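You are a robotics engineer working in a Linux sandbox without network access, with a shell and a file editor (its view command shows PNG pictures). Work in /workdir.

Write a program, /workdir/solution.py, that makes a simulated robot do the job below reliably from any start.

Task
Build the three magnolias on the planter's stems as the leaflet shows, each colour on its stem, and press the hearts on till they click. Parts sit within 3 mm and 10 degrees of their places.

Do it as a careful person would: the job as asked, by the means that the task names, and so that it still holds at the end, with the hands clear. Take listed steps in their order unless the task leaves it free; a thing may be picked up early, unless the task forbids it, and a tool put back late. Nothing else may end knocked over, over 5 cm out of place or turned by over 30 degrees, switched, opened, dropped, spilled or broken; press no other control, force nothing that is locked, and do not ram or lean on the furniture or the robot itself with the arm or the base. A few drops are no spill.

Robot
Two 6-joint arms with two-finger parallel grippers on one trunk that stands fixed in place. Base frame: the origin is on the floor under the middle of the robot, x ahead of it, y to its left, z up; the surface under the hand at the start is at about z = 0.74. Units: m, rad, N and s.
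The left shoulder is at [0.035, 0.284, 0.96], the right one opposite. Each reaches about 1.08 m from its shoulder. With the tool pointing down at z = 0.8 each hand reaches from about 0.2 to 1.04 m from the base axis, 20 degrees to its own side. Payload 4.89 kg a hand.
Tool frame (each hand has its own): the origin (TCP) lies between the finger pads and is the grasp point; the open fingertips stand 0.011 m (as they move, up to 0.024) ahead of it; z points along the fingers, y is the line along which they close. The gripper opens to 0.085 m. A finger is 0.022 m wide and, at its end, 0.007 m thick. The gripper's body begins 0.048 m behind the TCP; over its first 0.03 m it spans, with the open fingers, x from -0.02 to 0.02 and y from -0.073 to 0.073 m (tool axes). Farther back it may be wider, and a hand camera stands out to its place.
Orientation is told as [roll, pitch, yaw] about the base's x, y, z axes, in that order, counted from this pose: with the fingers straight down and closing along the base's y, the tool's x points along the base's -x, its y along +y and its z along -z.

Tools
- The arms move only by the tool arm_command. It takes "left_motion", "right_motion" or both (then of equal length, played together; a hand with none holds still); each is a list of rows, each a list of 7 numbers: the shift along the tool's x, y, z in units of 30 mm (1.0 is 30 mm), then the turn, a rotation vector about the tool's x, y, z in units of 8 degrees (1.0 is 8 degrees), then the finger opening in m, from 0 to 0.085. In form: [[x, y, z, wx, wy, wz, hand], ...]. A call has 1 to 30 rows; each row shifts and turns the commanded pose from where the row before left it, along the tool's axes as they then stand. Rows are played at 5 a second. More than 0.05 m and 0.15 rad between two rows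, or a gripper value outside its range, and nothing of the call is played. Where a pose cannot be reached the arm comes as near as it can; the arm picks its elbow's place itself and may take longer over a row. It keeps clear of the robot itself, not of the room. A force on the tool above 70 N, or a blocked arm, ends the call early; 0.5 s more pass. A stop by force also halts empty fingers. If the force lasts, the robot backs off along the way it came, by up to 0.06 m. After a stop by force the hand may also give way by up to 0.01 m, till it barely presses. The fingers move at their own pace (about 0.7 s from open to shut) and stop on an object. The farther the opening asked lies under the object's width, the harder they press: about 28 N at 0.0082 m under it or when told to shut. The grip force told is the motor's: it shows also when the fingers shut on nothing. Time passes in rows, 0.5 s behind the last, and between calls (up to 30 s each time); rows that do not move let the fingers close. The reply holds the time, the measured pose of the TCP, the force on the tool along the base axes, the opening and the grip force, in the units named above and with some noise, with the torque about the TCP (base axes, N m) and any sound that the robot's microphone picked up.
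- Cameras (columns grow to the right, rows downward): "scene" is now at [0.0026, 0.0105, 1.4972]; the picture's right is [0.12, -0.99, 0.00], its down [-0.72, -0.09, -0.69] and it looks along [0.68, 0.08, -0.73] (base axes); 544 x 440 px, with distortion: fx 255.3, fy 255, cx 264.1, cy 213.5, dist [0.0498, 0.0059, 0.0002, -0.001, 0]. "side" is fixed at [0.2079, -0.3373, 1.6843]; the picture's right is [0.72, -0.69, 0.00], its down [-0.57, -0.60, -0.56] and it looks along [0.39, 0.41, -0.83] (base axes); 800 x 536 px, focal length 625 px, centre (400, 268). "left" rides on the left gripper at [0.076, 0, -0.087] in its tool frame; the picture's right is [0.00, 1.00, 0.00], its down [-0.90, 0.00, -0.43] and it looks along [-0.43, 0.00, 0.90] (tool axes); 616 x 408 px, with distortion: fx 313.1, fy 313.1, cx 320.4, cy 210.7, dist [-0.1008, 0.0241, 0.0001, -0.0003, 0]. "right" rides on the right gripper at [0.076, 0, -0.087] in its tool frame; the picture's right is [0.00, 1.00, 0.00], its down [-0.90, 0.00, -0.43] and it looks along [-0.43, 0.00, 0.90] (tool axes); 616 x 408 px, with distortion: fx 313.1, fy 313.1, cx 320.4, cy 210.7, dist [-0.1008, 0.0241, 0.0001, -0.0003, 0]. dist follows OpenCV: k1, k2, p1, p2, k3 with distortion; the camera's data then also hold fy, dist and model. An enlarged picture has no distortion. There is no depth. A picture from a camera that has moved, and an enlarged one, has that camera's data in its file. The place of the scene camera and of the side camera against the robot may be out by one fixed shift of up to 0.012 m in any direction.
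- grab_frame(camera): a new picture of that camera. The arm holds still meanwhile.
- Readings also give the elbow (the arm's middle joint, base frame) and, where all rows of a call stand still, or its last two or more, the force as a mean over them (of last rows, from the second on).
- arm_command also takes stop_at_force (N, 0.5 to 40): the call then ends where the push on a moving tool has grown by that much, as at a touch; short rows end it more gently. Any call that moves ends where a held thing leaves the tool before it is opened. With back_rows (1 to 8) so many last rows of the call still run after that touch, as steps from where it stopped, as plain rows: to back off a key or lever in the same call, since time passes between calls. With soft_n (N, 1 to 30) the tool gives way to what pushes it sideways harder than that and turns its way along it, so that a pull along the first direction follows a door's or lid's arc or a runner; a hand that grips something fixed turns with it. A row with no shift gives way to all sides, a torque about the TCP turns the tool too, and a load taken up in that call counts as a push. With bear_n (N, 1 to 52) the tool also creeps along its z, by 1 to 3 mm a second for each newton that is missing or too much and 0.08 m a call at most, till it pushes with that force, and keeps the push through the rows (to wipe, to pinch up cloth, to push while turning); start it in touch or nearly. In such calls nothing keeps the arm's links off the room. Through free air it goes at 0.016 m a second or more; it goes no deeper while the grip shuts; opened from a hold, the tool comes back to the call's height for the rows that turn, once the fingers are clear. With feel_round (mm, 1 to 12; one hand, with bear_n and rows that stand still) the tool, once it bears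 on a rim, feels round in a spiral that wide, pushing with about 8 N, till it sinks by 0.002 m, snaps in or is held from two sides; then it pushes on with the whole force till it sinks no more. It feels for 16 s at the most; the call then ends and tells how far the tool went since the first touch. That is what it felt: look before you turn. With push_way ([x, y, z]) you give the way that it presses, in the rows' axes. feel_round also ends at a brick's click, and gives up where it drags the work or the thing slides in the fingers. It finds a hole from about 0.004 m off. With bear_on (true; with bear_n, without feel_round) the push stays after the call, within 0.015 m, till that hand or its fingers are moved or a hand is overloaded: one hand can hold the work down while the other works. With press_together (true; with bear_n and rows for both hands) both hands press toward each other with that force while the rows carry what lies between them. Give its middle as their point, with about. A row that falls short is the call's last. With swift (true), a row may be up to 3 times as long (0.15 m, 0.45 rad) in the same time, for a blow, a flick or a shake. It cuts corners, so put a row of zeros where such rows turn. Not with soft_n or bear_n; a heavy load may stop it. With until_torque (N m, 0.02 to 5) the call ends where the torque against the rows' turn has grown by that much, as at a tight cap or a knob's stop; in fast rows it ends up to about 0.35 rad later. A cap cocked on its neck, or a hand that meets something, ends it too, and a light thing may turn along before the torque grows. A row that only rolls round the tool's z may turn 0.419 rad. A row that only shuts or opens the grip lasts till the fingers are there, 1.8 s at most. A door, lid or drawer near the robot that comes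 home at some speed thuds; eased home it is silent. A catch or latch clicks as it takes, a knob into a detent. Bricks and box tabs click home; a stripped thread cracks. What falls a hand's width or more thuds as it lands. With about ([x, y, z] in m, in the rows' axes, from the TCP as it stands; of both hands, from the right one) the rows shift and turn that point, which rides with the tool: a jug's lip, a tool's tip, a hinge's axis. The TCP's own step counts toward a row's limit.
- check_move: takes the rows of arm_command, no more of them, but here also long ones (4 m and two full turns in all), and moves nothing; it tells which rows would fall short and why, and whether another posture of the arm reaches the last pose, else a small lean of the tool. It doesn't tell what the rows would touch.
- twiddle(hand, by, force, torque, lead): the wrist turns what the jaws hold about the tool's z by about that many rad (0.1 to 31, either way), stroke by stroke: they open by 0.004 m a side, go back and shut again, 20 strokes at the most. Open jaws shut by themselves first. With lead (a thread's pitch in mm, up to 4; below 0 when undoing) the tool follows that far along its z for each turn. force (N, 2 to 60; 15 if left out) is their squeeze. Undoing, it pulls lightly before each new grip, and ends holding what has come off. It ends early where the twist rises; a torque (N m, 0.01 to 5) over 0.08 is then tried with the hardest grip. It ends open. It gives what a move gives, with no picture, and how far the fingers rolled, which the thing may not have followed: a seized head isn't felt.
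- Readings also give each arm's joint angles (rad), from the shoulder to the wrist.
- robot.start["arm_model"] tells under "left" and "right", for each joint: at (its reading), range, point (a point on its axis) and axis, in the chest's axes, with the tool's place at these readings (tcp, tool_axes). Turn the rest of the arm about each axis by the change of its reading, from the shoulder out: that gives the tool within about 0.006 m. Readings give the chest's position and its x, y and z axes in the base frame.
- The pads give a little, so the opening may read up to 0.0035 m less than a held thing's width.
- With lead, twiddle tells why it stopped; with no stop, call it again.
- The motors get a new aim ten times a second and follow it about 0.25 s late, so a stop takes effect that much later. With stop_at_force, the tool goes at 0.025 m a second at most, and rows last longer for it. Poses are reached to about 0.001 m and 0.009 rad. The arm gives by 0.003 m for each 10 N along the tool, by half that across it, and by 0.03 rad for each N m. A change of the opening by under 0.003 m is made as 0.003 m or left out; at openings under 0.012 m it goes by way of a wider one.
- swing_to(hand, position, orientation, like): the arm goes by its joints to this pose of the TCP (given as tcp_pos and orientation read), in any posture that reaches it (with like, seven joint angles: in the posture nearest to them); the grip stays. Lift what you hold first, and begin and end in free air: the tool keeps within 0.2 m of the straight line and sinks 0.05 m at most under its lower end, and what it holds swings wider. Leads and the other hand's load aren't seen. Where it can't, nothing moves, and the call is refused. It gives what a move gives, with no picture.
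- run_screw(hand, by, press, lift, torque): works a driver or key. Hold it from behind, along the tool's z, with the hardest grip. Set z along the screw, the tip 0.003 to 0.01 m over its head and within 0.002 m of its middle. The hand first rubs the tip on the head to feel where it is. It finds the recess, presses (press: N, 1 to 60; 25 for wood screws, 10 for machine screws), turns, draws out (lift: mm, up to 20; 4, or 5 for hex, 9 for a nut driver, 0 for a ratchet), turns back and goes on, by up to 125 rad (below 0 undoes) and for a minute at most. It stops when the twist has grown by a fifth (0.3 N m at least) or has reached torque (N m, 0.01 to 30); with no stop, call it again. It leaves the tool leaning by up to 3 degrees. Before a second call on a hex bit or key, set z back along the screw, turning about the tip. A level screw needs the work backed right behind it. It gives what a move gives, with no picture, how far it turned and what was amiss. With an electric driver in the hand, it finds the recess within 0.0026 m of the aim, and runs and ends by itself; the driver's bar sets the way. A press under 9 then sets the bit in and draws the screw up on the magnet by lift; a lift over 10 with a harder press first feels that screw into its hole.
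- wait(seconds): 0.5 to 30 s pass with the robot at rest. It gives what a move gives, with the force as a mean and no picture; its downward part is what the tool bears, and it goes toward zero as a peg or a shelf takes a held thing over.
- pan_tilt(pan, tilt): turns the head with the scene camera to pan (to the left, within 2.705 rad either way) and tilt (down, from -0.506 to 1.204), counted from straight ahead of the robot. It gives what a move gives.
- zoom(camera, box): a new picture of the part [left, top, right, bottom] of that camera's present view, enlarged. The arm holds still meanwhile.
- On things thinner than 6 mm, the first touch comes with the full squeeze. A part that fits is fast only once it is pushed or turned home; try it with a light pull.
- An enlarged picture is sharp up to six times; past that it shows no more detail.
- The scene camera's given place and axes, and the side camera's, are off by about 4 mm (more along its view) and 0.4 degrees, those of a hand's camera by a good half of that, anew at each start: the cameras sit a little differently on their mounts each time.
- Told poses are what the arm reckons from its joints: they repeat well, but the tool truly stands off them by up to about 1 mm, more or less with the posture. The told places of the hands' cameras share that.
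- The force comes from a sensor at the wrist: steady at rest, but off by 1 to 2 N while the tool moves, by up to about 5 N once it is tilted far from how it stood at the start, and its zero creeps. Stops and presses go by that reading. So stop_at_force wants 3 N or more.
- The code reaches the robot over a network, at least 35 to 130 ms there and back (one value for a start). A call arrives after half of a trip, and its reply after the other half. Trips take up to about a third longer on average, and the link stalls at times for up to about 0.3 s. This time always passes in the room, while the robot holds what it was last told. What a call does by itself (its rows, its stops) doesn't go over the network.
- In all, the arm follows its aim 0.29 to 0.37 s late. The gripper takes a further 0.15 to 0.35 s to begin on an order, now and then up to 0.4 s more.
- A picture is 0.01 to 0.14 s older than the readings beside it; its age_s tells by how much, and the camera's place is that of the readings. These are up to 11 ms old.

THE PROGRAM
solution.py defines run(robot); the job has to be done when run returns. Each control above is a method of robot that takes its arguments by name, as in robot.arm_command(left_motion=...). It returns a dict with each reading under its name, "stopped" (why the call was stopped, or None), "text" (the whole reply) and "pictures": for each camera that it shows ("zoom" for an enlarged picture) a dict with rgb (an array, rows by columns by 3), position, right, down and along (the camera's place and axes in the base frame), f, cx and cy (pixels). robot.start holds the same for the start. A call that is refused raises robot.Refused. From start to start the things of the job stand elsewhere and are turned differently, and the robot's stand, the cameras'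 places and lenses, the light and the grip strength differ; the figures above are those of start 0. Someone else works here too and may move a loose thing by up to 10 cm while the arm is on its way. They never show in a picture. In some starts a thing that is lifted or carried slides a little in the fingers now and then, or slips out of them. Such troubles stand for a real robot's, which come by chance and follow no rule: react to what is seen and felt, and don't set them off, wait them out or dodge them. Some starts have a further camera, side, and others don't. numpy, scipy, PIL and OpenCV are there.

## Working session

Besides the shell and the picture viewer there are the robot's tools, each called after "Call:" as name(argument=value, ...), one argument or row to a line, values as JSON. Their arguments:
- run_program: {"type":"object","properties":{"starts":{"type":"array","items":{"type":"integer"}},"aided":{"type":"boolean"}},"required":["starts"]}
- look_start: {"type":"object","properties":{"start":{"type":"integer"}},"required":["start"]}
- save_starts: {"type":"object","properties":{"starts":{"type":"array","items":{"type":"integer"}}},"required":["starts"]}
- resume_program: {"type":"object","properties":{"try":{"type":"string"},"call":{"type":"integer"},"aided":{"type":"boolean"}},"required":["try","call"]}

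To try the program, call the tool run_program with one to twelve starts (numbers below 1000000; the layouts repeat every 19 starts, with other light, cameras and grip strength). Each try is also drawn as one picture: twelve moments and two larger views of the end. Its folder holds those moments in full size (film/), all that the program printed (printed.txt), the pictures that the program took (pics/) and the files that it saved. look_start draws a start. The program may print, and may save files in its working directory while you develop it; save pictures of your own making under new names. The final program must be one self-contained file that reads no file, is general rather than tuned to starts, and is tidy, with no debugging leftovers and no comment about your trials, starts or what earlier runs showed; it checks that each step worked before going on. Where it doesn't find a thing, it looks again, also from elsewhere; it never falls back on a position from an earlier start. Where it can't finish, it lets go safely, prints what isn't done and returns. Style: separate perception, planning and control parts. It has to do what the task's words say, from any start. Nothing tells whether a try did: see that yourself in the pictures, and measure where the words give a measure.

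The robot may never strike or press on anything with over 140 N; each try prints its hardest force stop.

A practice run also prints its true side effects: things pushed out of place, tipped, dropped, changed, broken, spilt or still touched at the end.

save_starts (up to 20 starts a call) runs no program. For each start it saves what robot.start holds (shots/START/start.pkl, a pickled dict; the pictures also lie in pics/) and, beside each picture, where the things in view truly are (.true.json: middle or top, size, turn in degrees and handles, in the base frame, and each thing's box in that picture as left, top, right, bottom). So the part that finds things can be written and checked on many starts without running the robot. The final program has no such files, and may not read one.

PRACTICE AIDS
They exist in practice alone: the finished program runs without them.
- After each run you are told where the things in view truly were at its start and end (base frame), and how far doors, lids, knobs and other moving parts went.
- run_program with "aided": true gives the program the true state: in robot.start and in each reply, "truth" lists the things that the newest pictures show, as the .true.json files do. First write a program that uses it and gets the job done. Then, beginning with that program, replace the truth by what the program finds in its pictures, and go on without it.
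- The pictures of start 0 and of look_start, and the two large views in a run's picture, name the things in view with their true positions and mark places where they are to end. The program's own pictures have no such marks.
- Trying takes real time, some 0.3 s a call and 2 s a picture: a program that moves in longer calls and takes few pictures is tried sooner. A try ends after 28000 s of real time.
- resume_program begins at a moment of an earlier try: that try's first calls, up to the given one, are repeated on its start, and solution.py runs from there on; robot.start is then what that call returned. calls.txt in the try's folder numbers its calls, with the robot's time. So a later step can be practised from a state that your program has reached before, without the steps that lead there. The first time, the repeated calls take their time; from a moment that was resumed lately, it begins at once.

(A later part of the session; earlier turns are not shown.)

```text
TRUTH [{'name': 'mirrored planter', 'centre': [0.69, 0.2, 0.847], 'size': [0.32, 0.08, 0.214], 'yaw': -90.0, 'tilt': 0, 'foot_top_z': [0.74, 0.954]}, {'name': 'leaf trio', 'centre': [0.526, 0.587, 0.746], 'size': [0.092, 0.101, 0.012], 'yaw': -105.0, 'tilt': 0, 'foot_top_z': [0.74, 0.752]}, {'name': 'large petal ring', 'centre': [0.548, -0.164, 0.751], 'size': [0.106, 0.096, 0.023], 'yaw': -170.0, 'tilt': 0, 'foot_top_z': [0.74, 0.763]}, {'name': 'small petal ring', 'centre': [0.469, 0.17, 0.754], 'size': [0.073, 0.075, 0.029], 'yaw': 60.0, 'tilt': 0, 'foot_top_z': [0.74, 0.769]}, {'name': 'leaf trio', 'centre': [0.764, -0.076, 0.746], 'size': [0.092, 0.101, 0.012], 'yaw': -15.0, 'tilt': 0, 'foot_top_z': [0.74, 0.752]}, {'name': 'large petal ring', 'centre': [0.511, 0.44, 0.751], 'size': [0.106, 0.096, 0.023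], 'yaw': -21.0, 'tilt': 0, 'foot_top_z': [0.74, 0.763]}, {'name': 'small petal ring', 'centre': [0.712, -0.247, 0.754], 'size': [0.073, 0.075, 0.029], 'yaw': 154.0, 'tilt': 0, 'foot_top_z': [0.74, 0.769]}, {'name': 'leaf trio', 'centre': [0.676, 0.459, 0.746], 'size': [0.092, 0.101, 0.012], 'yaw': -23.0, 'tilt': 0, 'foot_top_z': [0.74, 0.752]}, {'name': 'large petal ring', 'centre': [0.704, 0.61, 0.751], 'size': [0.106, 0.096, 0.023], 'yaw': -23.0, 'tilt': 0, 'foot_top_z': [0.74, 0.763]}, {'name': 'small petal ring', 'centre': [0.573, -0.027, 0.754], 'size': [0.073, 0.075, 0.029], 'yaw': -119.0, 'tilt': 0, 'foot_top_z': [0.74, 0.769]}, {'name': 'flower heart', 'centre': [0.611, 0.161, 0.748], 'size': [0.016, 0.016, 0.022], 'yaw': 133.0, 'tilt': 90, 'foot_top_z': [0.74, 0.756]}, {'name': 'flower heart', 'centre': [0.776, 0.301, 0.748], 'size': [0.016, 0.016, 0.022], 'yaw': -49.0, 'tilt': 90, 'foot_top_z': [0.74, 0.756]}, {'name': 'flower heart', 'centre': [0.536, 0.315, 0.748], 'size': [0.016, 0.016, 0.022], 'yaw': -133.0, 'tilt': 90, 'foot_top_z': [0.74, 0.756]}, {'name': 'rhinestone trim spool', 'centre': [1.0, -0.25, 0.768], 'size': [0.084, 0.084, 0.056], 'yaw': -90.0, 'tilt': 0, 'foot_top_z': [0.74, 0.796]}]

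start 23: the program ran to its end; ended at 21 s after 14 calls; force stops 0; side effects: none; picture: runs/008_start23/film.png
truly, at the start (base frame, m): mirrored planter middle [0.754, 0.206, 0.847], turned -87.0 degrees; leaf trio middle [0.577, 0.57, 0.746], turned -91.0 degrees; large petal ring middle [0.514, -0.23, 0.751], turned 133.0 degrees; small petal ring middle [0.533, 0.258, 0.754], turned -27.0 degrees; leaf trio middle [0.779, -0.109, 0.746], turned -38.0 degrees; large petal ring middle [0.627, 0.446, 0.751], turned 83.0 degrees; small petal ring middle [0.719, -0.251, 0.754], turned -153.0 degrees; leaf trio middle [0.756, 0.494, 0.746], turned -14.0 degrees; large petal ring middle [0.75, 0.691, 0.751], turned -111.0 degrees; small petal ring middle [0.597, -0.034, 0.754], turned -140.0 degrees; flower heart middle [0.609, 0.048, 0.748], turned 71.0 degrees; flower heart middle [0.639, 0.277, 0.748], turned 24.0 degrees; flower heart middle [0.595, 0.106, 0.748], turned 18.0 degrees; magnolia leaflet middle [0.949, 0.268, 0.873], turned -93.0 degrees
truly, at the end (base frame, m): mirrored planter middle [0.754, 0.206, 0.847], turned -87.0 degrees; leaf trio middle [0.577, 0.57, 0.746], turned -91.0 degrees; large petal ring middle [0.514, -0.23, 0.751], turned 133.0 degrees; small petal ring middle [0.533, 0.258, 0.754], turned -27.0 degrees; leaf trio middle [0.779, -0.109, 0.746], turned -38.0 degrees; large petal ring middle [0.627, 0.446, 0.751], turned 83.0 degrees; small petal ring middle [0.719, -0.251, 0.754], turned -153.0 degrees; leaf trio middle [0.756, 0.494, 0.746], turned -14.0 degrees; large petal ring middle [0.75, 0.691, 0.751], turned -111.0 degrees; small petal ring middle [0.597, -0.034, 0.754], turned -140.0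 degrees; flower heart middle [0.609, 0.048, 0.748], turned 71.0 degrees; flower heart middle [0.639, 0.277, 0.748], turned 24.0 degrees; flower heart middle [0.595, 0.106, 0.748], turned 18.0 degrees; rhinestone trim spool middle [1.05, -0.25, 0.768], turned -90.0 degrees
': 71.0, 'tilt': 90, 'foot_top_z': [0.74, 0.756]}, {'name': 'flower heart', 'centre': [0.639, 0.277, 0.748], 'size': [0.016, 0.016, 0.022], 'yaw': 24.0, 'tilt': 90, 'foot_top_z': [0.74, 0.756]}, {'name': 'flower heart', 'centre': [0.595, 0.106, 0.748], 'size': [0.016, 0.016, 0.022], 'yaw': 18.0, 'tilt': 90, 'foot_top_z': [0.74, 0.756]}]
right go [ 0.79 -0.18  1.1 ] -> [ 0.7907 -0.1802  1.0993] [ 0.1  0.2 -0. ] F [0.5, 0.1, 0.1] gap 0.0852 0.0  
TRUTH [{'name': 'mirrored planter', 'centre': [0.754, 0.206, 0.847], 'size': [0.32, 0.08, 0.214], 'yaw': -87.0, 'tilt': 0, 'foot_top_z': [0.74, 0.954]}, {'name': 'leaf trio', 'centre': [0.577, 0.57, 0.746], 'size': [0.092, 0.101, 0.012], 'yaw': -91.0, 'tilt': 0, 'foot_top_z': [0.74, 0.752]}, {'name': 'large petal ring', 'centre': [0.514, -0.23, 0.751], 'size': [0.106, 0.096, 0.023], 'yaw': 133.0, 'tilt': 0, 'foot_top_z': [0.74, 0.763]}, {'name': 'small petal ring', 'centre': [0.533, 0.258, 0.754], 'size': [0.073, 0.075, 0.029], 'yaw': -27.0, 'tilt': 0, 'foot_top_z': [0.74, 0.769]}, {'name': 'leaf trio', 'centre': [0.779, -0.109, 0.746], 'size': [0.092, 0.101, 0.012], 'yaw': -38.0, 'tilt': 0, 'foot_top_z': [0.74, 0.752]}, {'name': 'large petal ring', 'centre': [0.627, 0.446, 0.751], 'size': [0.106, 0.096, 0.023], 'yaw': 83.0, 'tilt': 0, 'foot_top_z': [0.74, 0.763]}, {'name': 'small petal ring', 'centre': [0.719, -0.251, 0.754], 'size': [0.073, 0.075, 0.029], 'yaw': -153.0, 'tilt': 0, 'foot_top_z': [0.74, 0.769]}, {'name': 'leaf trio', 'centre': [0.756, 0.494, 0.746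], 'size': [0.092, 0.101, 0.012], 'yaw': -14.0, 'tilt': 0, 'foot_top_z': [0.74, 0.752]}, {'name': 'large petal ring', 'centre': [0.75, 0.691, 0.751], 'size': [0.106, 0.096, 0.023], 'yaw': -111.0, 'tilt': 0, 'foot_top_z': [0.74, 0.763]}, {'name': 'small petal ring', 'centre': [0.597, -0.034, 0.754], 'size': [0.073, 0.075, 0.029], 'yaw': -140.0, 'tilt': 0, 'foot_top_z': [0.74, 0.769]}, {'name': 'flower heart', 'centre': [0.609, 0.048, 0.748], 'size': [0.016, 0.016, 0.022], 'yaw': 71.0, 'tilt': 90, 'foot_top_z': [0.74, 0.756]}, {'name': 'flower heart', 'centre': [0.639, 0.277, 0.748], 'size': [0.016, 0.016, 0.022], 'yaw': 24.0, 'tilt': 90, 'foot_top_z': [0.74, 0.756]}, {'name': 'flower heart', 'centre': [0.595, 0.106, 0.748], 'size': [0.016, 0.016, 0.022], 'yaw': 18.0, 'tilt': 90, 'foot_top_z': [0.74, 0.756]}, {'name': 'rhinestone trim spool', 'centre': [1.05, -0.25, 0.768], 'size': [0.084, 0.084, 0.056], 'yaw': -90.0, 'tilt': 0, 'foot_top_z': [0.74, 0.796]}]

start 24: the program ran to its end; ended at 21 s after 14 calls; force stops 0; side effects: none; picture: runs/008_start24/film.png
truly, at the start (base frame, m): mirrored planter middle [0.905, 0.265, 0.847], turned -82.0 degrees; leaf trio middle [0.667, 0.615, 0.746], turned -71.0 degrees; large petal ring middle [0.814, -0.184, 0.751], turned 89.0 degrees; small petal ring middle [0.654, 0.299, 0.754], turned 135.0 degrees; leaf trio middle [0.898, -0.003, 0.746], turned -38.0 degrees; large petal ring middle [0.725, 0.419, 0.751], turned -1.0 degrees; small petal ring middle [0.639, -0.13, 0.754], turned -28.0 degrees; leaf trio middle [0.899, 0.507, 0.746], turned -17.0 degrees; large petal ring middle [0.834, 0.666, 0.751], turned 170.0 degrees; small petal ring middle [0.773, 0.152, 0.754], turned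 -176.0 degrees; flower heart middle [0.668, 0.11, 0.748], turned 60.0 degrees; flower heart middle [0.661, 0.043, 0.748], turned -46.0 degrees; flower heart middle [0.724, 0.025, 0.748], turned 47.0 degrees
truly, at the end (base frame, m): mirrored planter middle [0.905, 0.265, 0.847], turned -82.0 degrees; leaf trio middle [0.667, 0.615, 0.746], turned -71.0 degrees; large petal ring middle [0.814, -0.184, 0.751], turned 89.0 degrees; small petal ring middle [0.654, 0.299, 0.754], turned 135.0 degrees; leaf trio middle [0.898, -0.003, 0.746], turned -38.0 degrees; large petal ring middle [0.725, 0.419, 0.751], turned -1.0 degrees; small petal ring middle [0.639, -0.13, 0.754], turned -28.0 degrees; leaf trio middle [0.899, 0.507, 0.746], turned -17.0 degrees; large petal ring middle [0.834, 0.666, 0.751], turned 170.0 degrees; small petal ring middle [0.773, 0.152, 0.754], turned -176.0 degrees; flower heart middle [0.668, 0.11, 0.748], turned 60.0 degrees; flower heart middle [0.661, 0.043, 0.748], turned -46.0 degrees; flower heart middle [0.724, 0.025, 0.748], turned 47.0 degrees
, 0.029], 'yaw': -176.0, 'tilt': 0, 'foot_top_z': [0.74, 0.769]}, {'name': 'flower heart', 'centre': [0.668, 0.11, 0.748], 'size': [0.016, 0.016, 0.022], 'yaw': 60.0, 'tilt': 90, 'foot_top_z': [0.74, 0.756]}, {'name': 'flower heart', 'centre': [0.661, 0.043, 0.748], 'size': [0.016, 0.016, 0.022], 'yaw': -46.0, 'tilt': 90, 'foot_top_z': [0.74, 0.756]}, {'name': 'flower heart', 'centre': [0.724, 0.025, 0.748], 'size': [0.016, 0.016, 0.022], 'yaw': 47.0, 'tilt': 90, 'foot_top_z': [0.74, 0.756]}]
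right go [ 0.79 -0.18  1.1 ] -> [ 0.7904 -0.1805  1.0996] [0. 0. 0.] F [0.1, -0.1, 0.0] gap 0.0852 0.0  
TRUTH [{'name': 'mirrored planter', 'centre': [0.905, 0.265, 0.847], 'size': [0.32, 0.08, 0.214], 'yaw': -82.0, 'tilt': 0, 'foot_top_z': [0.74, 0.954]}, {'name': 'leaf trio', 'centre': [0.667, 0.615, 0.746], 'size': [0.092, 0.101, 0.012], 'yaw': -71.0, 'tilt': 0, 'foot_top_z': [0.74, 0.752]}, {'name': 'large petal ring', 'centre': [0.814, -0.184, 0.751], 'size': [0.106, 0.096, 0.023], 'yaw': 89.0, 'tilt': 0, 'foot_top_z': [0.74, 0.763]}, {'name': 'small petal ring', 'centre': [0.654, 0.299, 0.754], 'size': [0.073, 0.075, 0.029], 'yaw': 135.0, 'tilt': 0, 'foot_top_z': [0.74, 0.769]}, {'name': 'leaf trio', 'centre': [0.898, -0.003, 0.746], 'size': [0.092, 0.101, 0.012], 'yaw': -38.0, 'tilt': 0, 'foot_top_z': [0.74, 0.752]}, {'name': 'large petal ring', 'centre': [0.725, 0.419, 0.751], 'size': [0.106, 0.096, 0.023], 'yaw': -1.0, 'tilt': 0, 'foot_top_z': [0.74, 0.763]}, {'name': 'small petal ring', 'centre': [0.639, -0.13, 0.754], 'size': [0.073, 0.075, 0.029], 'yaw': -28.0, 'tilt': 0, 'foot_top_z': [0.74, 0.769]}, {'name': 'leaf trio', 'centre': [0.899, 0.507, 0.746], 'size': [0.092, 0.101, 0.012], 'yaw': -17.0, 'tilt': 0, 'foot_top_z': [0.74, 0.752]}, {'name': 'large petal ring', 'centre': [0.834, 0.666, 0.751], 'size': [0.106, 0.096, 0.023], 'yaw': 170.0, 'tilt': 0, 'foot_top_z': [0.74, 0.763]}, {'name': 'small petal ring', 'centre': [0.773, 0.152, 0.754], 'size': [0.073, 0.075, 0.029], 'yaw': -176.0, 'tilt': 0, 'foot_top_z': [0.74, 0.769]}, {'name': 'flower heart', 'centre': [0.668, 0.11, 0.748], 'size': [0.016, 0.016, 0.022], 'yaw': 60.0, 'tilt': 90, 'foot_top_z': [0.74, 0.756]}, {'name': 'flower heart', 'centre': [0.661, 0.043, 0.748], 'size': [0.016, 0.016, 0.022],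 'yaw': -46.0, 'tilt': 90, 'foot_top_z': [0.74, 0.756]}, {'name': 'flower heart', 'centre': [0.724, 0.025, 0.748], 'size': [0.016, 0.016, 0.022], 'yaw': 47.0, 'tilt': 90, 'foot_top_z': [0.74, 0.756]}]

start 25: the program ran to its end; ended at 20 s after 14 calls; force stops 0; side effects: none; picture: runs/008_start25/film.png
truly, at the start (base frame, m): mirrored planter middle [0.738, 0.059, 0.847], turned -90.0 degrees; leaf trio middle [0.533, 0.453, 0.746], turned -101.0 degrees; large petal ring middle [0.534, -0.391, 0.751], turned 86.0 degrees; small petal ring middle [0.553, 0.067, 0.754], turned -177.0 degrees; leaf trio middle [0.715, -0.185, 0.746], turned -44.0 degrees; large petal ring middle [0.609, 0.285, 0.751], turned -28.0 degrees; small petal ring middle [0.559, -0.2, 0.754], turned -146.0 degrees; leaf trio middle [0.769, 0.285, 0.746], turned 0.0 degrees; large petal ring middle [0.837, 0.446, 0.751], turned -140.0 degrees; small petal ring middle [0.507, -0.039, 0.754], turned -81.0 degrees; flower heart middle [0.64, 0.161, 0.748], turned -17.0 degrees; flower heart middle [0.539, 0.179, 0.748], turned -27.0 degrees; flower heart middle [0.828, 0.07, 0.748], turned 89.0 degrees; magnolia leaflet middle [0.962, 0.13, 0.873], turned -89.0 degrees
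truly, at the end (base frame, m): mirrored planter middle [0.738, 0.059, 0.847], turned -90.0 degrees; leaf trio middle [0.533, 0.453, 0.746], turned -101.0 degrees; large petal ring middle [0.534, -0.391, 0.751], turned 86.0 degrees; small petal ring middle [0.553, 0.067, 0.754], turned -177.0 degrees; leaf trio middle [0.715, -0.185, 0.746], turned -44.0 degrees; large petal ring middle [0.609, 0.285, 0.751], turned -28.0 degrees; small petal ring middle [0.559, -0.2, 0.754], turned -146.0 degrees; leaf trio middle [0.769, 0.285, 0.746], turned 0.0 degrees; large petal ring middle [0.837, 0.446, 0.751], turned -140.0 degrees; small petal ring middle [0.507, -0.039, 0.754], turned -81.0 degrees; flower heart middle [0.64, 0.161, 0.748], turned -17.0 degrees; flower heart middle [0.539, 0.179, 0.748], turned -27.0 degrees; flower heart middle [0.828, 0.07, 0.748], turned 89.0 degrees; push-on candle cup middle [0.64, 0.725, 0.757], turned -90.0 degrees; drip dish middle [0.55, 0.75, 0.746], turned -90.0 degrees; taper candle middle [0.765, 0.698, 0.798], turned -90.0 degrees
06], 'yaw': -90.0, 'tilt': 0, 'foot_top_z': [0.745, 0.851]}]
right go [ 0.79 -0.18  1.1 ] -> [ 0.7899 -0.1802  1.0989] [0.  0.2 0. ] F [0.0, 0.2, 0.0] gap 0.0853 0.0  
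TRUTH [{'name': 'mirrored planter', 'centre': [0.738, 0.059, 0.847], 'size': [0.32, 0.08, 0.214], 'yaw': -90.0, 'tilt': 0, 'foot_top_z': [0.74, 0.954]}, {'name': 'leaf trio', 'centre': [0.533, 0.453, 0.746], 'size': [0.092, 0.101, 0.012], 'yaw': -101.0, 'tilt': 0, 'foot_top_z': [0.74, 0.752]}, {'name': 'large petal ring', 'centre': [0.534, -0.391, 0.751], 'size': [0.106, 0.096, 0.023], 'yaw': 86.0, 'tilt': 0, 'foot_top_z': [0.74, 0.763]}, {'name': 'small petal ring', 'centre': [0.553, 0.067, 0.754], 'size': [0.073, 0.075, 0.029], 'yaw': -177.0, 'tilt': 0, 'foot_top_z': [0.74, 0.769]}, {'name': 'leaf trio', 'centre': [0.715, -0.185, 0.746], 'size': [0.092, 0.101, 0.012], 'yaw': -44.0, 'tilt': 0, 'foot_top_z': [0.74, 0.752]}, {'name': 'large petal ring', 'centre': [0.609, 0.285, 0.751], 'size': [0.106, 0.096, 0.023], 'yaw': -28.0, 'tilt': 0, 'foot_top_z': [0.74, 0.763]}, {'name': 'small petal ring', 'centre': [0.559, -0.2, 0.754], 'size': [0.073, 0.075, 0.029], 'yaw': -146.0, 'tilt': 0, 'foot_top_z': [0.74, 0.769]}, {'name': 'leaf trio', 'centre': [0.769, 0.285, 0.746], 'size': [0.092, 0.101, 0.012], 'yaw': 0.0, 'tilt': 0, 'foot_top_z': [0.74, 0.752]}, {'name': 'large petal ring', 'centre': [0.837, 0.446, 0.751], 'size': [0.106, 0.096, 0.023], 'yaw': -140.0, 'tilt': 0, 'foot_top_z': [0.74, 0.763]}, {'name': 'small petal ring', 'centre': [0.507, -0.039, 0.754], 'size': [0.073, 0.075, 0.029], 'yaw': -81.0, 'tilt': 0, 'foot_top_z': [0.74, 0.769]}, {'name': 'flower heart', 'centre': [0.64, 0.161, 0.748], 'size': [0.016, 0.016, 0.022], 'yaw': -17.0, 'tilt': 90, 'foot_top_z': [0.74, 0.756]}, {'name': 'flower heart', 'centre': [0.539, 0.179, 0.748], 'size': [0.016, 0.016, 0.022], 'yaw': -27.0, 'tilt': 90, 'foot_top_z': [0.74, 0.756]}, {'name': 'flower heart', 'centre': [0.828, 0.07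, 0.748], 'size': [0.016, 0.016, 0.022], 'yaw': 89.0, 'tilt': 90, 'foot_top_z': [0.74, 0.756]}, {'name': 'push-on candle cup', 'centre': [0.64, 0.725, 0.757], 'size': [0.029, 0.029, 0.035], 'yaw': -90.0, 'tilt': 0, 'foot_top_z': [0.74, 0.775]}, {'name': 'drip dish', 'centre': [0.55, 0.75, 0.746], 'size': [0.054, 0.054, 0.012], 'yaw': -90.0, 'tilt': 0, 'foot_top_z': [0.74, 0.752]}, {'name': 'taper candle', 'centre': [0.765, 0.698, 0.798], 'size': [0.021, 0.021, 0.106], 'yaw': -90.0, 'tilt': 0, 'foot_top_z': [0.745, 0.851]}]

start 26: the program ran to its end; ended at 19 s after 14 calls; force stops 0; side effects: none; picture: runs/008_start26/film.png
truly, at the start (base frame, m): mirrored planter middle [0.584, 0.076, 0.847], turned -6.0 degrees; leaf trio middle [0.529, 0.51, 0.746], turned -80.0 degrees; large petal ring middle [0.497, -0.327, 0.751], turned -2.0 degrees; small petal ring middle [0.565, 0.215, 0.754], turned 31.0 degrees; leaf trio middle [0.698, -0.187, 0.746], turned -63.0 degrees; large petal ring middle [0.54, 0.347, 0.751], turned -16.0 degrees; small petal ring middle [0.809, -0.309, 0.754], turned -88.0 degrees; leaf trio middle [0.756, 0.303, 0.746], turned -5.0 degrees; large petal ring middle [0.675, 0.493, 0.751], turned -23.0 degrees; small petal ring middle [0.524, -0.148, 0.754], turned 104.0 degrees; flower heart middle [0.431, -0.054, 0.748], turned -150.0 degrees; flower heart middle [0.622, -0.013, 0.748], turned -45.0 degrees; flower heart middle [0.482, -0.219, 0.748], turned 175.0 degrees; magnolia leaflet middle [0.93, 0.137, 0.873], turned -92.0 degrees
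truly, at the end (base frame, m): mirrored planter middle [0.584, 0.076, 0.847], turned -6.0 degrees; leaf trio middle [0.529, 0.51, 0.746], turned -80.0 degrees; large petal ring middle [0.497, -0.327, 0.751], turned -2.0 degrees; small petal ring middle [0.565, 0.215, 0.754], turned 31.0 degrees; leaf trio middle [0.698, -0.187, 0.746], turned -63.0 degrees; large petal ring middle [0.54, 0.347, 0.751], turned -16.0 degrees; small petal ring middle [0.809, -0.309, 0.754], turned -88.0 degrees; leaf trio middle [0.756, 0.303, 0.746], turned -5.0 degrees; large petal ring middle [0.675, 0.493, 0.751], turned -23.0 degrees; small petal ring middle [0.524, -0.148, 0.754], turned 104.0 degrees; flower heart middle [0.431, -0.054, 0.748], turned -150.0 degrees; flower heart middle [0.622, -0.013, 0.748], turned -45.0 degrees; flower heart middle [0.482, -0.219, 0.748], turned 175.0 degrees; rhinestone trim spool middle [1.0, -0.35, 0.768], turned -90.0 degrees; taper candle middle [0.715, 0.748, 0.798], turned -90.0 degrees; push-on candle cup middle [0.59, 0.775, 0.757], turned -90.0 degrees
0.0, 'tilt': 0, 'foot_top_z': [0.74, 0.775]}]
right go [ 0.79 -0.18  1.1 ] -> [ 0.79   -0.1796  1.1004] [0.  0.1 0. ] F [-0.4, 0.2, 0.0] gap 0.0851 0.1  
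TRUTH [{'name': 'mirrored planter', 'centre': [0.584, 0.076, 0.847], 'size': [0.32, 0.08, 0.214], 'yaw': -6.0, 'tilt': 0, 'foot_top_z': [0.74, 0.954]}, {'name': 'leaf trio', 'centre': [0.529, 0.51, 0.746], 'size': [0.092, 0.101, 0.012], 'yaw': -80.0, 'tilt': 0, 'foot_top_z': [0.74, 0.752]}, {'name': 'large petal ring', 'centre': [0.497, -0.327, 0.751], 'size': [0.106, 0.096, 0.023], 'yaw': -2.0, 'tilt': 0, 'foot_top_z': [0.74, 0.763]}, {'name': 'small petal ring', 'centre': [0.565, 0.215, 0.754], 'size': [0.073, 0.075, 0.029], 'yaw': 31.0, 'tilt': 0, 'foot_top_z': [0.74, 0.769]}, {'name': 'leaf trio', 'centre': [0.698, -0.187, 0.746], 'size': [0.092, 0.101, 0.012], 'yaw': -63.0, 'tilt': 0, 'foot_top_z': [0.74, 0.752]}, {'name': 'large petal ring', 'centre': [0.54, 0.347, 0.751], 'size': [0.106, 0.096, 0.023], 'yaw': -16.0, 'tilt': 0, 'foot_top_z': [0.74, 0.763]}, {'name': 'small petal ring', 'centre': [0.809, -0.309, 0.754], 'size': [0.073, 0.075, 0.029], 'yaw': -88.0, 'tilt': 0, 'foot_top_z': [0.74, 0.769]}, {'name': 'leaf trio', 'centre': [0.756, 0.303, 0.746], 'size': [0.092, 0.101, 0.012], 'yaw': -5.0, 'tilt': 0, 'foot_top_z': [0.74, 0.752]}, {'name': 'large petal ring', 'centre': [0.675, 0.493, 0.751], 'size': [0.106, 0.096, 0.023], 'yaw': -23.0, 'tilt': 0, 'foot_top_z': [0.74, 0.763]}, {'name': 'small petal ring', 'centre': [0.524, -0.148, 0.754], 'size': [0.073, 0.075, 0.029], 'yaw': 104.0, 'tilt': 0, 'foot_top_z': [0.74, 0.769]}, {'name': 'flower heart', 'centre': [0.431, -0.054, 0.748], 'size': [0.016, 0.016, 0.022], 'yaw': -150.0, 'tilt': 90, 'foot_top_z': [0.74, 0.756]}, {'name': 'flower heart', 'centre': [0.622, -0.013, 0.748], 'size': [0.016, 0.016, 0.022], 'yaw': -45.0, 'tilt': 90, 'foot_top_z': [0.74, 0.756]}, {'name': 'flower heart', 'centre': [0.482, -0.219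, 0.748], 'size': [0.016, 0.016, 0.022], 'yaw': 175.0, 'tilt': 90, 'foot_top_z': [0.74, 0.756]}, {'name': 'rhinestone trim spool', 'centre': [1.0, -0.35, 0.768], 'size': [0.084, 0.084, 0.056], 'yaw': -90.0, 'tilt': 0, 'foot_top_z': [0.74, 0.796]}, {'name': 'taper candle', 'centre': [0.715, 0.748, 0.798], 'size': [0.021, 0.021, 0.106], 'yaw': -90.0, 'tilt': 0, 'foot_top_z': [0.745, 0.851]}, {'name': 'push-on candle cup', 'centre': [0.59, 0.775, 0.757], 'size': [0.029, 0.029, 0.035], 'yaw': -90.0, 'tilt': 0, 'foot_top_z': [0.74, 0.775]}]

start 27: the program ran to its end; ended at 18 s after 14 calls; force stops 0; side effects: none; picture: runs/008_start27/film.png
truly, at the start (base frame, m): mirrored planter middle [0.761, 0.041, 0.847], turned -90.0 degrees; leaf trio middle [0.614, 0.419, 0.746], turned -81.0 degrees; large petal ring middle [0.644, -0.379, 0.751], turned 6.0 degrees; small petal ring middle [0.605, -0.024, 0.754], turned -30.0 degrees; leaf trio middle [0.658, -0.234, 0.746], turned -63.0 degrees; large petal ring middle [0.627, 0.212, 0.751], turned -163.0 degrees; small petal ring middle [0.842, -0.396, 0.754], turned -175.0 degrees; leaf trio middle [0.786, 0.316, 0.746], turned -6.0 degrees; large petal ring middle [0.807, 0.489, 0.751], turned 131.0 degrees; small petal ring middle [0.498, -0.034, 0.754], turned -97.0 degrees; flower heart middle [0.498, 0.105, 0.748], turned -172.0 degrees; flower heart middle [0.585, 0.333, 0.748], turned 53.0 degrees; flower heart middle [0.841, -0.016, 0.748], turned -60.0 degrees
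truly, at the end (base frame, m): mirrored planter middle [0.761, 0.041, 0.847], turned -90.0 degrees; leaf trio middle [0.614, 0.419, 0.746], turned -81.0 degrees; large petal ring middle [0.644, -0.379, 0.751], turned 6.0 degrees; small petal ring middle [0.605, -0.024, 0.754], turned -30.0 degrees; leaf trio middle [0.658, -0.234, 0.746], turned -63.0 degrees; large petal ring middle [0.627, 0.212, 0.751], turned -163.0 degrees; small petal ring middle [0.842, -0.396, 0.754], turned -175.0 degrees; leaf trio middle [0.786, 0.316, 0.746], turned -6.0 degrees; large petal ring middle [0.807, 0.489, 0.751], turned 131.0 degrees; small petal ring middle [0.498, -0.034, 0.754], turned -97.0 degrees; flower heart middle [0.498, 0.105, 0.748], turned -172.0 degrees; flower heart middle [0.585, 0.333, 0.748], turned 53.0 degrees; flower heart middle [0.841, -0.016, 0.748], turned -60.0 degrees; magnolia leaflet middle [0.995, -0.018, 0.873], turned -94.0 degrees; push-on candle cup middle [0.64, 0.725, 0.757], turned -90.0 degrees; drip dish middle [0.55, 0.75, 0.746], turned -90.0 degrees
: -90.0, 'tilt': 0, 'foot_top_z': [0.745, 0.851]}]
right go [ 0.79 -0.18  1.1 ] -> [ 0.7902 -0.18    1.1   ] [0.  0.1 0. ] F [-0.1, 0.2, -0.1] gap 0.0852 0.1  
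TRUTH [{'name': 'mirrored planter', 'centre': [0.761, 0.041, 0.847], 'size': [0.32, 0.08, 0.214], 'yaw': -90.0, 'tilt': 0, 'foot_top_z': [0.74, 0.954]}, {'name': 'leaf trio', 'centre': [0.614, 0.419, 0.746], 'size': [0.092, 0.101, 0.012], 'yaw': -81.0, 'tilt': 0, 'foot_top_z': [0.74, 0.752]}, {'name': 'large petal ring', 'centre': [0.644, -0.379, 0.751], 'size': [0.106, 0.096, 0.023], 'yaw': 6.0, 'tilt': 0, 'foot_top_z': [0.74, 0.763]}, {'name': 'small petal ring', 'centre': [0.605, -0.024, 0.754], 'size': [0.073, 0.075, 0.029], 'yaw': -30.0, 'tilt': 0, 'foot_top_z': [0.74, 0.769]}, {'name': 'leaf trio', 'centre': [0.658, -0.234, 0.746], 'size': [0.092, 0.101, 0.012], 'yaw': -63.0, 'tilt': 0, 'foot_top_z': [0.74, 0.752]}, {'name': 'large petal ring', 'centre': [0.627, 0.212, 0.751], 'size': [0.106, 0.096, 0.023], 'yaw': -163.0, 'tilt': 0, 'foot_top_z': [0.74, 0.763]}, {'name': 'small petal ring', 'centre': [0.842, -0.396, 0.754], 'size': [0.073, 0.075, 0.029], 'yaw': -175.0, 'tilt': 0, 'foot_top_z': [0.74, 0.769]}, {'name': 'leaf trio', 'centre': [0.786, 0.316, 0.746], 'size': [0.092, 0.101, 0.012], 'yaw': -6.0, 'tilt': 0, 'foot_top_z': [0.74, 0.752]}, {'name': 'large petal ring', 'centre': [0.807, 0.489, 0.751], 'size': [0.106, 0.096, 0.023], 'yaw': 131.0, 'tilt': 0, 'foot_top_z': [0.74, 0.763]}, {'name': 'small petal ring', 'centre': [0.498, -0.034, 0.754], 'size': [0.073, 0.075, 0.029], 'yaw': -97.0, 'tilt': 0, 'foot_top_z': [0.74, 0.769]}, {'name': 'flower heart', 'centre': [0.498, 0.105, 0.748], 'size': [0.016, 0.016, 0.022], 'yaw': -172.0, 'tilt': 90, 'foot_top_z': [0.74, 0.756]}, {'name': 'flower heart', 'centre': [0.585, 0.333, 0.748], 'size': [0.016, 0.016, 0.022], 'yaw': 53.0, 'tilt': 90, 'foot_top_z': [0.74, 0.756]}, {'name': 'flower heart', 'centre': [0.841,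 -0.016, 0.748], 'size': [0.016, 0.016, 0.022], 'yaw': -60.0, 'tilt': 90, 'foot_top_z': [0.74, 0.756]}, {'name': 'magnolia leaflet', 'centre': [0.995, -0.018, 0.873], 'size': [0.42, 0.193, 0.265], 'yaw': -94.0, 'tilt': 0, 'foot_top_z': [0.74, 1.005]}, {'name': 'push-on candle cup', 'centre': [0.64, 0.725, 0.757], 'size': [0.029, 0.029, 0.035], 'yaw': -90.0, 'tilt': 0, 'foot_top_z': [0.74, 0.775]}, {'name': 'drip dish', 'centre': [0.55, 0.75, 0.746], 'size': [0.054, 0.054, 0.012], 'yaw': -90.0, 'tilt': 0, 'foot_top_z': [0.74, 0.752]}]

start 28: the program ran to its end; ended at 17 s after 14 calls; force stops 0; side effects: none; picture: runs/008_start28/film.png
truly, at the start (base frame, m): mirrored planter middle [0.797, 0.204, 0.847], turned -90.0 degrees; leaf trio middle [0.632, 0.453, 0.746], turned -123.0 degrees; large petal ring middle [0.659, -0.169, 0.751], turned 175.0 degrees; small petal ring middle [0.558, 0.107, 0.754], turned 176.0 degrees; leaf trio middle [0.89, -0.09, 0.746], turned -67.0 degrees; large petal ring middle [0.634, 0.293, 0.751], turned 142.0 degrees; small petal ring middle [0.81, -0.248, 0.754], turned 153.0 degrees; leaf trio middle [0.829, 0.465, 0.746], turned -12.0 degrees; large petal ring middle [0.846, 0.691, 0.751], turned -144.0 degrees; small petal ring middle [0.687, -0.023, 0.754], turned -132.0 degrees; flower heart middle [0.889, 0.139, 0.748], turned 78.0 degrees; flower heart middle [0.867, 0.22, 0.748], turned 123.0 degrees; flower heart middle [0.553, 0.021, 0.748], turned -120.0 degrees
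truly, at the end (base frame, m): mirrored planter middle [0.797, 0.204, 0.847], turned -90.0 degrees; leaf trio middle [0.632, 0.453, 0.746], turned -123.0 degrees; large petal ring middle [0.659, -0.169, 0.751], turned 175.0 degrees; small petal ring middle [0.558, 0.107, 0.754], turned 176.0 degrees; leaf trio middle [0.89, -0.09, 0.746], turned -67.0 degrees; large petal ring middle [0.634, 0.293, 0.751], turned 142.0 degrees; small petal ring middle [0.81, -0.248, 0.754], turned 153.0 degrees; leaf trio middle [0.829, 0.465, 0.746], turned -12.0 degrees; large petal ring middle [0.846, 0.691, 0.751], turned -144.0 degrees; small petal ring middle [0.687, -0.023, 0.754], turned -132.0 degrees; flower heart middle [0.889, 0.139, 0.748], turned 78.0 degrees; flower heart middle [0.867, 0.22, 0.748], turned 123.0 degrees; flower heart middle [0.553, 0.021, 0.748], turned -120.0 degrees
 'yaw': -132.0, 'tilt': 0, 'foot_top_z': [0.74, 0.769]}, {'name': 'flower heart', 'centre': [0.889, 0.139, 0.748], 'size': [0.016, 0.016, 0.022], 'yaw': 78.0, 'tilt': 90, 'foot_top_z': [0.74, 0.756]}, {'name': 'flower heart', 'centre': [0.867, 0.22, 0.748], 'size': [0.016, 0.016, 0.022], 'yaw': 123.0, 'tilt': 90, 'foot_top_z': [0.74, 0.756]}, {'name': 'flower heart', 'centre': [0.553, 0.021, 0.748], 'size': [0.016, 0.016, 0.022], 'yaw': -120.0, 'tilt': 90, 'foot_top_z': [0.74, 0.756]}]
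right go [ 0.79 -0.18  1.1 ] -> [ 0.7902 -0.1802  1.1002] [0.  0.1 0. ] F [0.1, 0.0, 0.2] gap 0.0851 0.1  
TRUTH [{'name': 'mirrored planter', 'centre': [0.797, 0.204, 0.847], 'size': [0.32, 0.08, 0.214], 'yaw': -90.0, 'tilt': 0, 'foot_top_z': [0.74, 0.954]}, {'name': 'leaf trio', 'centre': [0.632, 0.453, 0.746], 'size': [0.092, 0.101, 0.012], 'yaw': -123.0, 'tilt': 0, 'foot_top_z': [0.74, 0.752]}, {'name': 'large petal ring', 'centre': [0.659, -0.169, 0.751], 'size': [0.106, 0.096, 0.023], 'yaw': 175.0, 'tilt': 0, 'foot_top_z': [0.74, 0.763]}, {'name': 'small petal ring', 'centre': [0.558, 0.107, 0.754], 'size': [0.073, 0.075, 0.029], 'yaw': 176.0, 'tilt': 0, 'foot_top_z': [0.74, 0.769]}, {'name': 'leaf trio', 'centre': [0.89, -0.09, 0.746], 'size': [0.092, 0.101, 0.012], 'yaw': -67.0, 'tilt': 0, 'foot_top_z': [0.74, 0.752]}, {'name': 'large petal ring', 'centre': [0.634, 0.293, 0.751], 'size': [0.106, 0.096, 0.023], 'yaw': 142.0, 'tilt': 0, 'foot_top_z': [0.74, 0.763]}, {'name': 'small petal ring', 'centre': [0.81, -0.248, 0.754], 'size': [0.073, 0.075, 0.029], 'yaw': 153.0, 'tilt': 0, 'foot_top_z': [0.74, 0.769]}, {'name': 'leaf trio', 'centre': [0.829, 0.465, 0.746], 'size': [0.092, 0.101, 0.012], 'yaw': -12.0, 'tilt': 0, 'foot_top_z': [0.74, 0.752]}, {'name': 'large petal ring', 'centre': [0.846, 0.691, 0.751], 'size': [0.106, 0.096, 0.023], 'yaw': -144.0, 'tilt': 0, 'foot_top_z': [0.74, 0.763]}, {'name': 'small petal ring', 'centre': [0.687, -0.023, 0.754], 'size': [0.073, 0.075, 0.029], 'yaw': -132.0, 'tilt': 0, 'foot_top_z': [0.74, 0.769]}, {'name': 'flower heart', 'centre': [0.889, 0.139, 0.748], 'size': [0.016, 0.016, 0.022], 'yaw': 78.0, 'tilt': 90, 'foot_top_z': [0.74, 0.756]}, {'name': 'flower heart', 'centre': [0.867, 0.22, 0.748], 'size': [0.016, 0.016, 0.022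], 'yaw': 123.0, 'tilt': 90, 'foot_top_z': [0.74, 0.756]}, {'name': 'flower heart', 'centre': [0.553, 0.021, 0.748], 'size': [0.016, 0.016, 0.022], 'yaw': -120.0, 'tilt': 90, 'foot_top_z': [0.74, 0.756]}]

start 29: the program ran to its end; ended at 19 s after 14 calls; force stops 0; side effects: none; picture: runs/008_start29/film.png
truly, at the start (base frame, m): mirrored planter middle [0.86, 0.21, 0.847], turned -90.0 degrees; leaf trio middle [0.741, 0.643, 0.746], turned -80.0 degrees; large petal ring middle [0.682, -0.257, 0.751], turned 52.0 degrees; small petal ring middle [0.738, 0.245, 0.754], turned -41.0 degrees; leaf trio middle [0.829, -0.08, 0.746], turned -72.0 degrees; large petal ring middle [0.696, 0.448, 0.751], turned 11.0 degrees; small petal ring middle [0.915, -0.202, 0.754], turned -6.0 degrees; leaf trio middle [0.851, 0.453, 0.746], turned -18.0 degrees; large petal ring middle [0.92, 0.607, 0.751], turned 161.0 degrees; small petal ring middle [0.68, -0.055, 0.754], turned -58.0 degrees; flower heart middle [0.611, 0.309, 0.748], turned 46.0 degrees; flower heart middle [0.714, 0.154, 0.748], turned -22.0 degrees; flower heart middle [0.618, 0.233, 0.748], turned 89.0 degrees
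truly, at the end (base frame, m): mirrored planter middle [0.86, 0.21, 0.847], turned -90.0 degrees; leaf trio middle [0.741, 0.643, 0.746], turned -80.0 degrees; large petal ring middle [0.682, -0.257, 0.751], turned 52.0 degrees; small petal ring middle [0.738, 0.245, 0.754], turned -41.0 degrees; leaf trio middle [0.829, -0.08, 0.746], turned -72.0 degrees; large petal ring middle [0.696, 0.448, 0.751], turned 11.0 degrees; small petal ring middle [0.915, -0.202, 0.754], turned -6.0 degrees; leaf trio middle [0.851, 0.453, 0.746], turned -18.0 degrees; large petal ring middle [0.92, 0.607, 0.751], turned 161.0 degrees; small petal ring middle [0.68, -0.055, 0.754], turned -58.0 degrees; flower heart middle [0.611, 0.309, 0.748], turned 46.0 degrees; flower heart middle [0.714, 0.154, 0.748], turned -22.0 degrees; flower heart middle [0.618, 0.233, 0.748], turned 89.0 degrees
, 0.029], 'yaw': -58.0, 'tilt': 0, 'foot_top_z': [0.74, 0.769]}, {'name': 'flower heart', 'centre': [0.611, 0.309, 0.748], 'size': [0.016, 0.016, 0.022], 'yaw': 46.0, 'tilt': 90, 'foot_top_z': [0.74, 0.756]}, {'name': 'flower heart', 'centre': [0.714, 0.154, 0.748], 'size': [0.016, 0.016, 0.022], 'yaw': -22.0, 'tilt': 90, 'foot_top_z': [0.74, 0.756]}, {'name': 'flower heart', 'centre': [0.618, 0.233, 0.748], 'size': [0.016, 0.016, 0.022], 'yaw': 89.0, 'tilt': 90, 'foot_top_z': [0.74, 0.756]}]
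right go [ 0.79 -0.18  1.1 ] -> [ 0.7901 -0.1806  1.0999] [0.  0.1 0. ] F [-0.1, 0.4, -0.6] gap 0.0853 0.0  
TRUTH [{'name': 'mirrored planter', 'centre': [0.86, 0.21, 0.847], 'size': [0.32, 0.08, 0.214], 'yaw': -90.0, 'tilt': 0, 'foot_top_z': [0.74, 0.954]}, {'name': 'leaf trio', 'centre': [0.741, 0.643, 0.746], 'size': [0.092, 0.101, 0.012], 'yaw': -80.0, 'tilt': 0, 'foot_top_z': [0.74, 0.752]}, {'name': 'large petal ring', 'centre': [0.682, -0.257, 0.751], 'size': [0.106, 0.096, 0.023], 'yaw': 52.0, 'tilt': 0, 'foot_top_z': [0.74, 0.763]}, {'name': 'small petal ring', 'centre': [0.738, 0.245, 0.754], 'size': [0.073, 0.075, 0.029], 'yaw': -41.0, 'tilt': 0, 'foot_top_z': [0.74, 0.769]}, {'name': 'leaf trio', 'centre': [0.829, -0.08, 0.746], 'size': [0.092, 0.101, 0.012], 'yaw': -72.0, 'tilt': 0, 'foot_top_z': [0.74, 0.752]}, {'name': 'large petal ring', 'centre': [0.696, 0.448, 0.751], 'size': [0.106, 0.096, 0.023], 'yaw': 11.0, 'tilt': 0, 'foot_top_z': [0.74, 0.763]}, {'name': 'small petal ring', 'centre': [0.915, -0.202, 0.754], 'size': [0.073, 0.075, 0.029], 'yaw': -6.0, 'tilt': 0, 'foot_top_z': [0.74, 0.769]}, {'name': 'leaf trio', 'centre': [0.851, 0.453, 0.746], 'size': [0.092, 0.101, 0.012], 'yaw': -18.0, 'tilt': 0, 'foot_top_z': [0.74, 0.752]}, {'name': 'large petal ring', 'centre': [0.92, 0.607, 0.751], 'size': [0.106, 0.096, 0.023], 'yaw': 161.0, 'tilt': 0, 'foot_top_z': [0.74, 0.763]}, {'name': 'small petal ring', 'centre': [0.68, -0.055, 0.754], 'size': [0.073, 0.075, 0.029], 'yaw': -58.0, 'tilt': 0, 'foot_top_z': [0.74, 0.769]}, {'name': 'flower heart', 'centre': [0.611, 0.309, 0.748], 'size': [0.016, 0.016, 0.022], 'yaw': 46.0, 'tilt': 90, 'foot_top_z': [0.74, 0.756]}, {'name': 'flower heart', 'centre': [0.714, 0.154, 0.748], 'size': [0.016, 0.016, 0.022],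 'yaw': -22.0, 'tilt': 90, 'foot_top_z': [0.74, 0.756]}, {'name': 'flower heart', 'centre': [0.618, 0.233, 0.748], 'size': [0.016, 0.016, 0.022], 'yaw': 89.0, 'tilt': 90, 'foot_top_z': [0.74, 0.756]}]

start 30: the program ran to its end; ended at 16 s after 14 calls; force stops 0; side effects: none; picture: runs/008_start30/film.png
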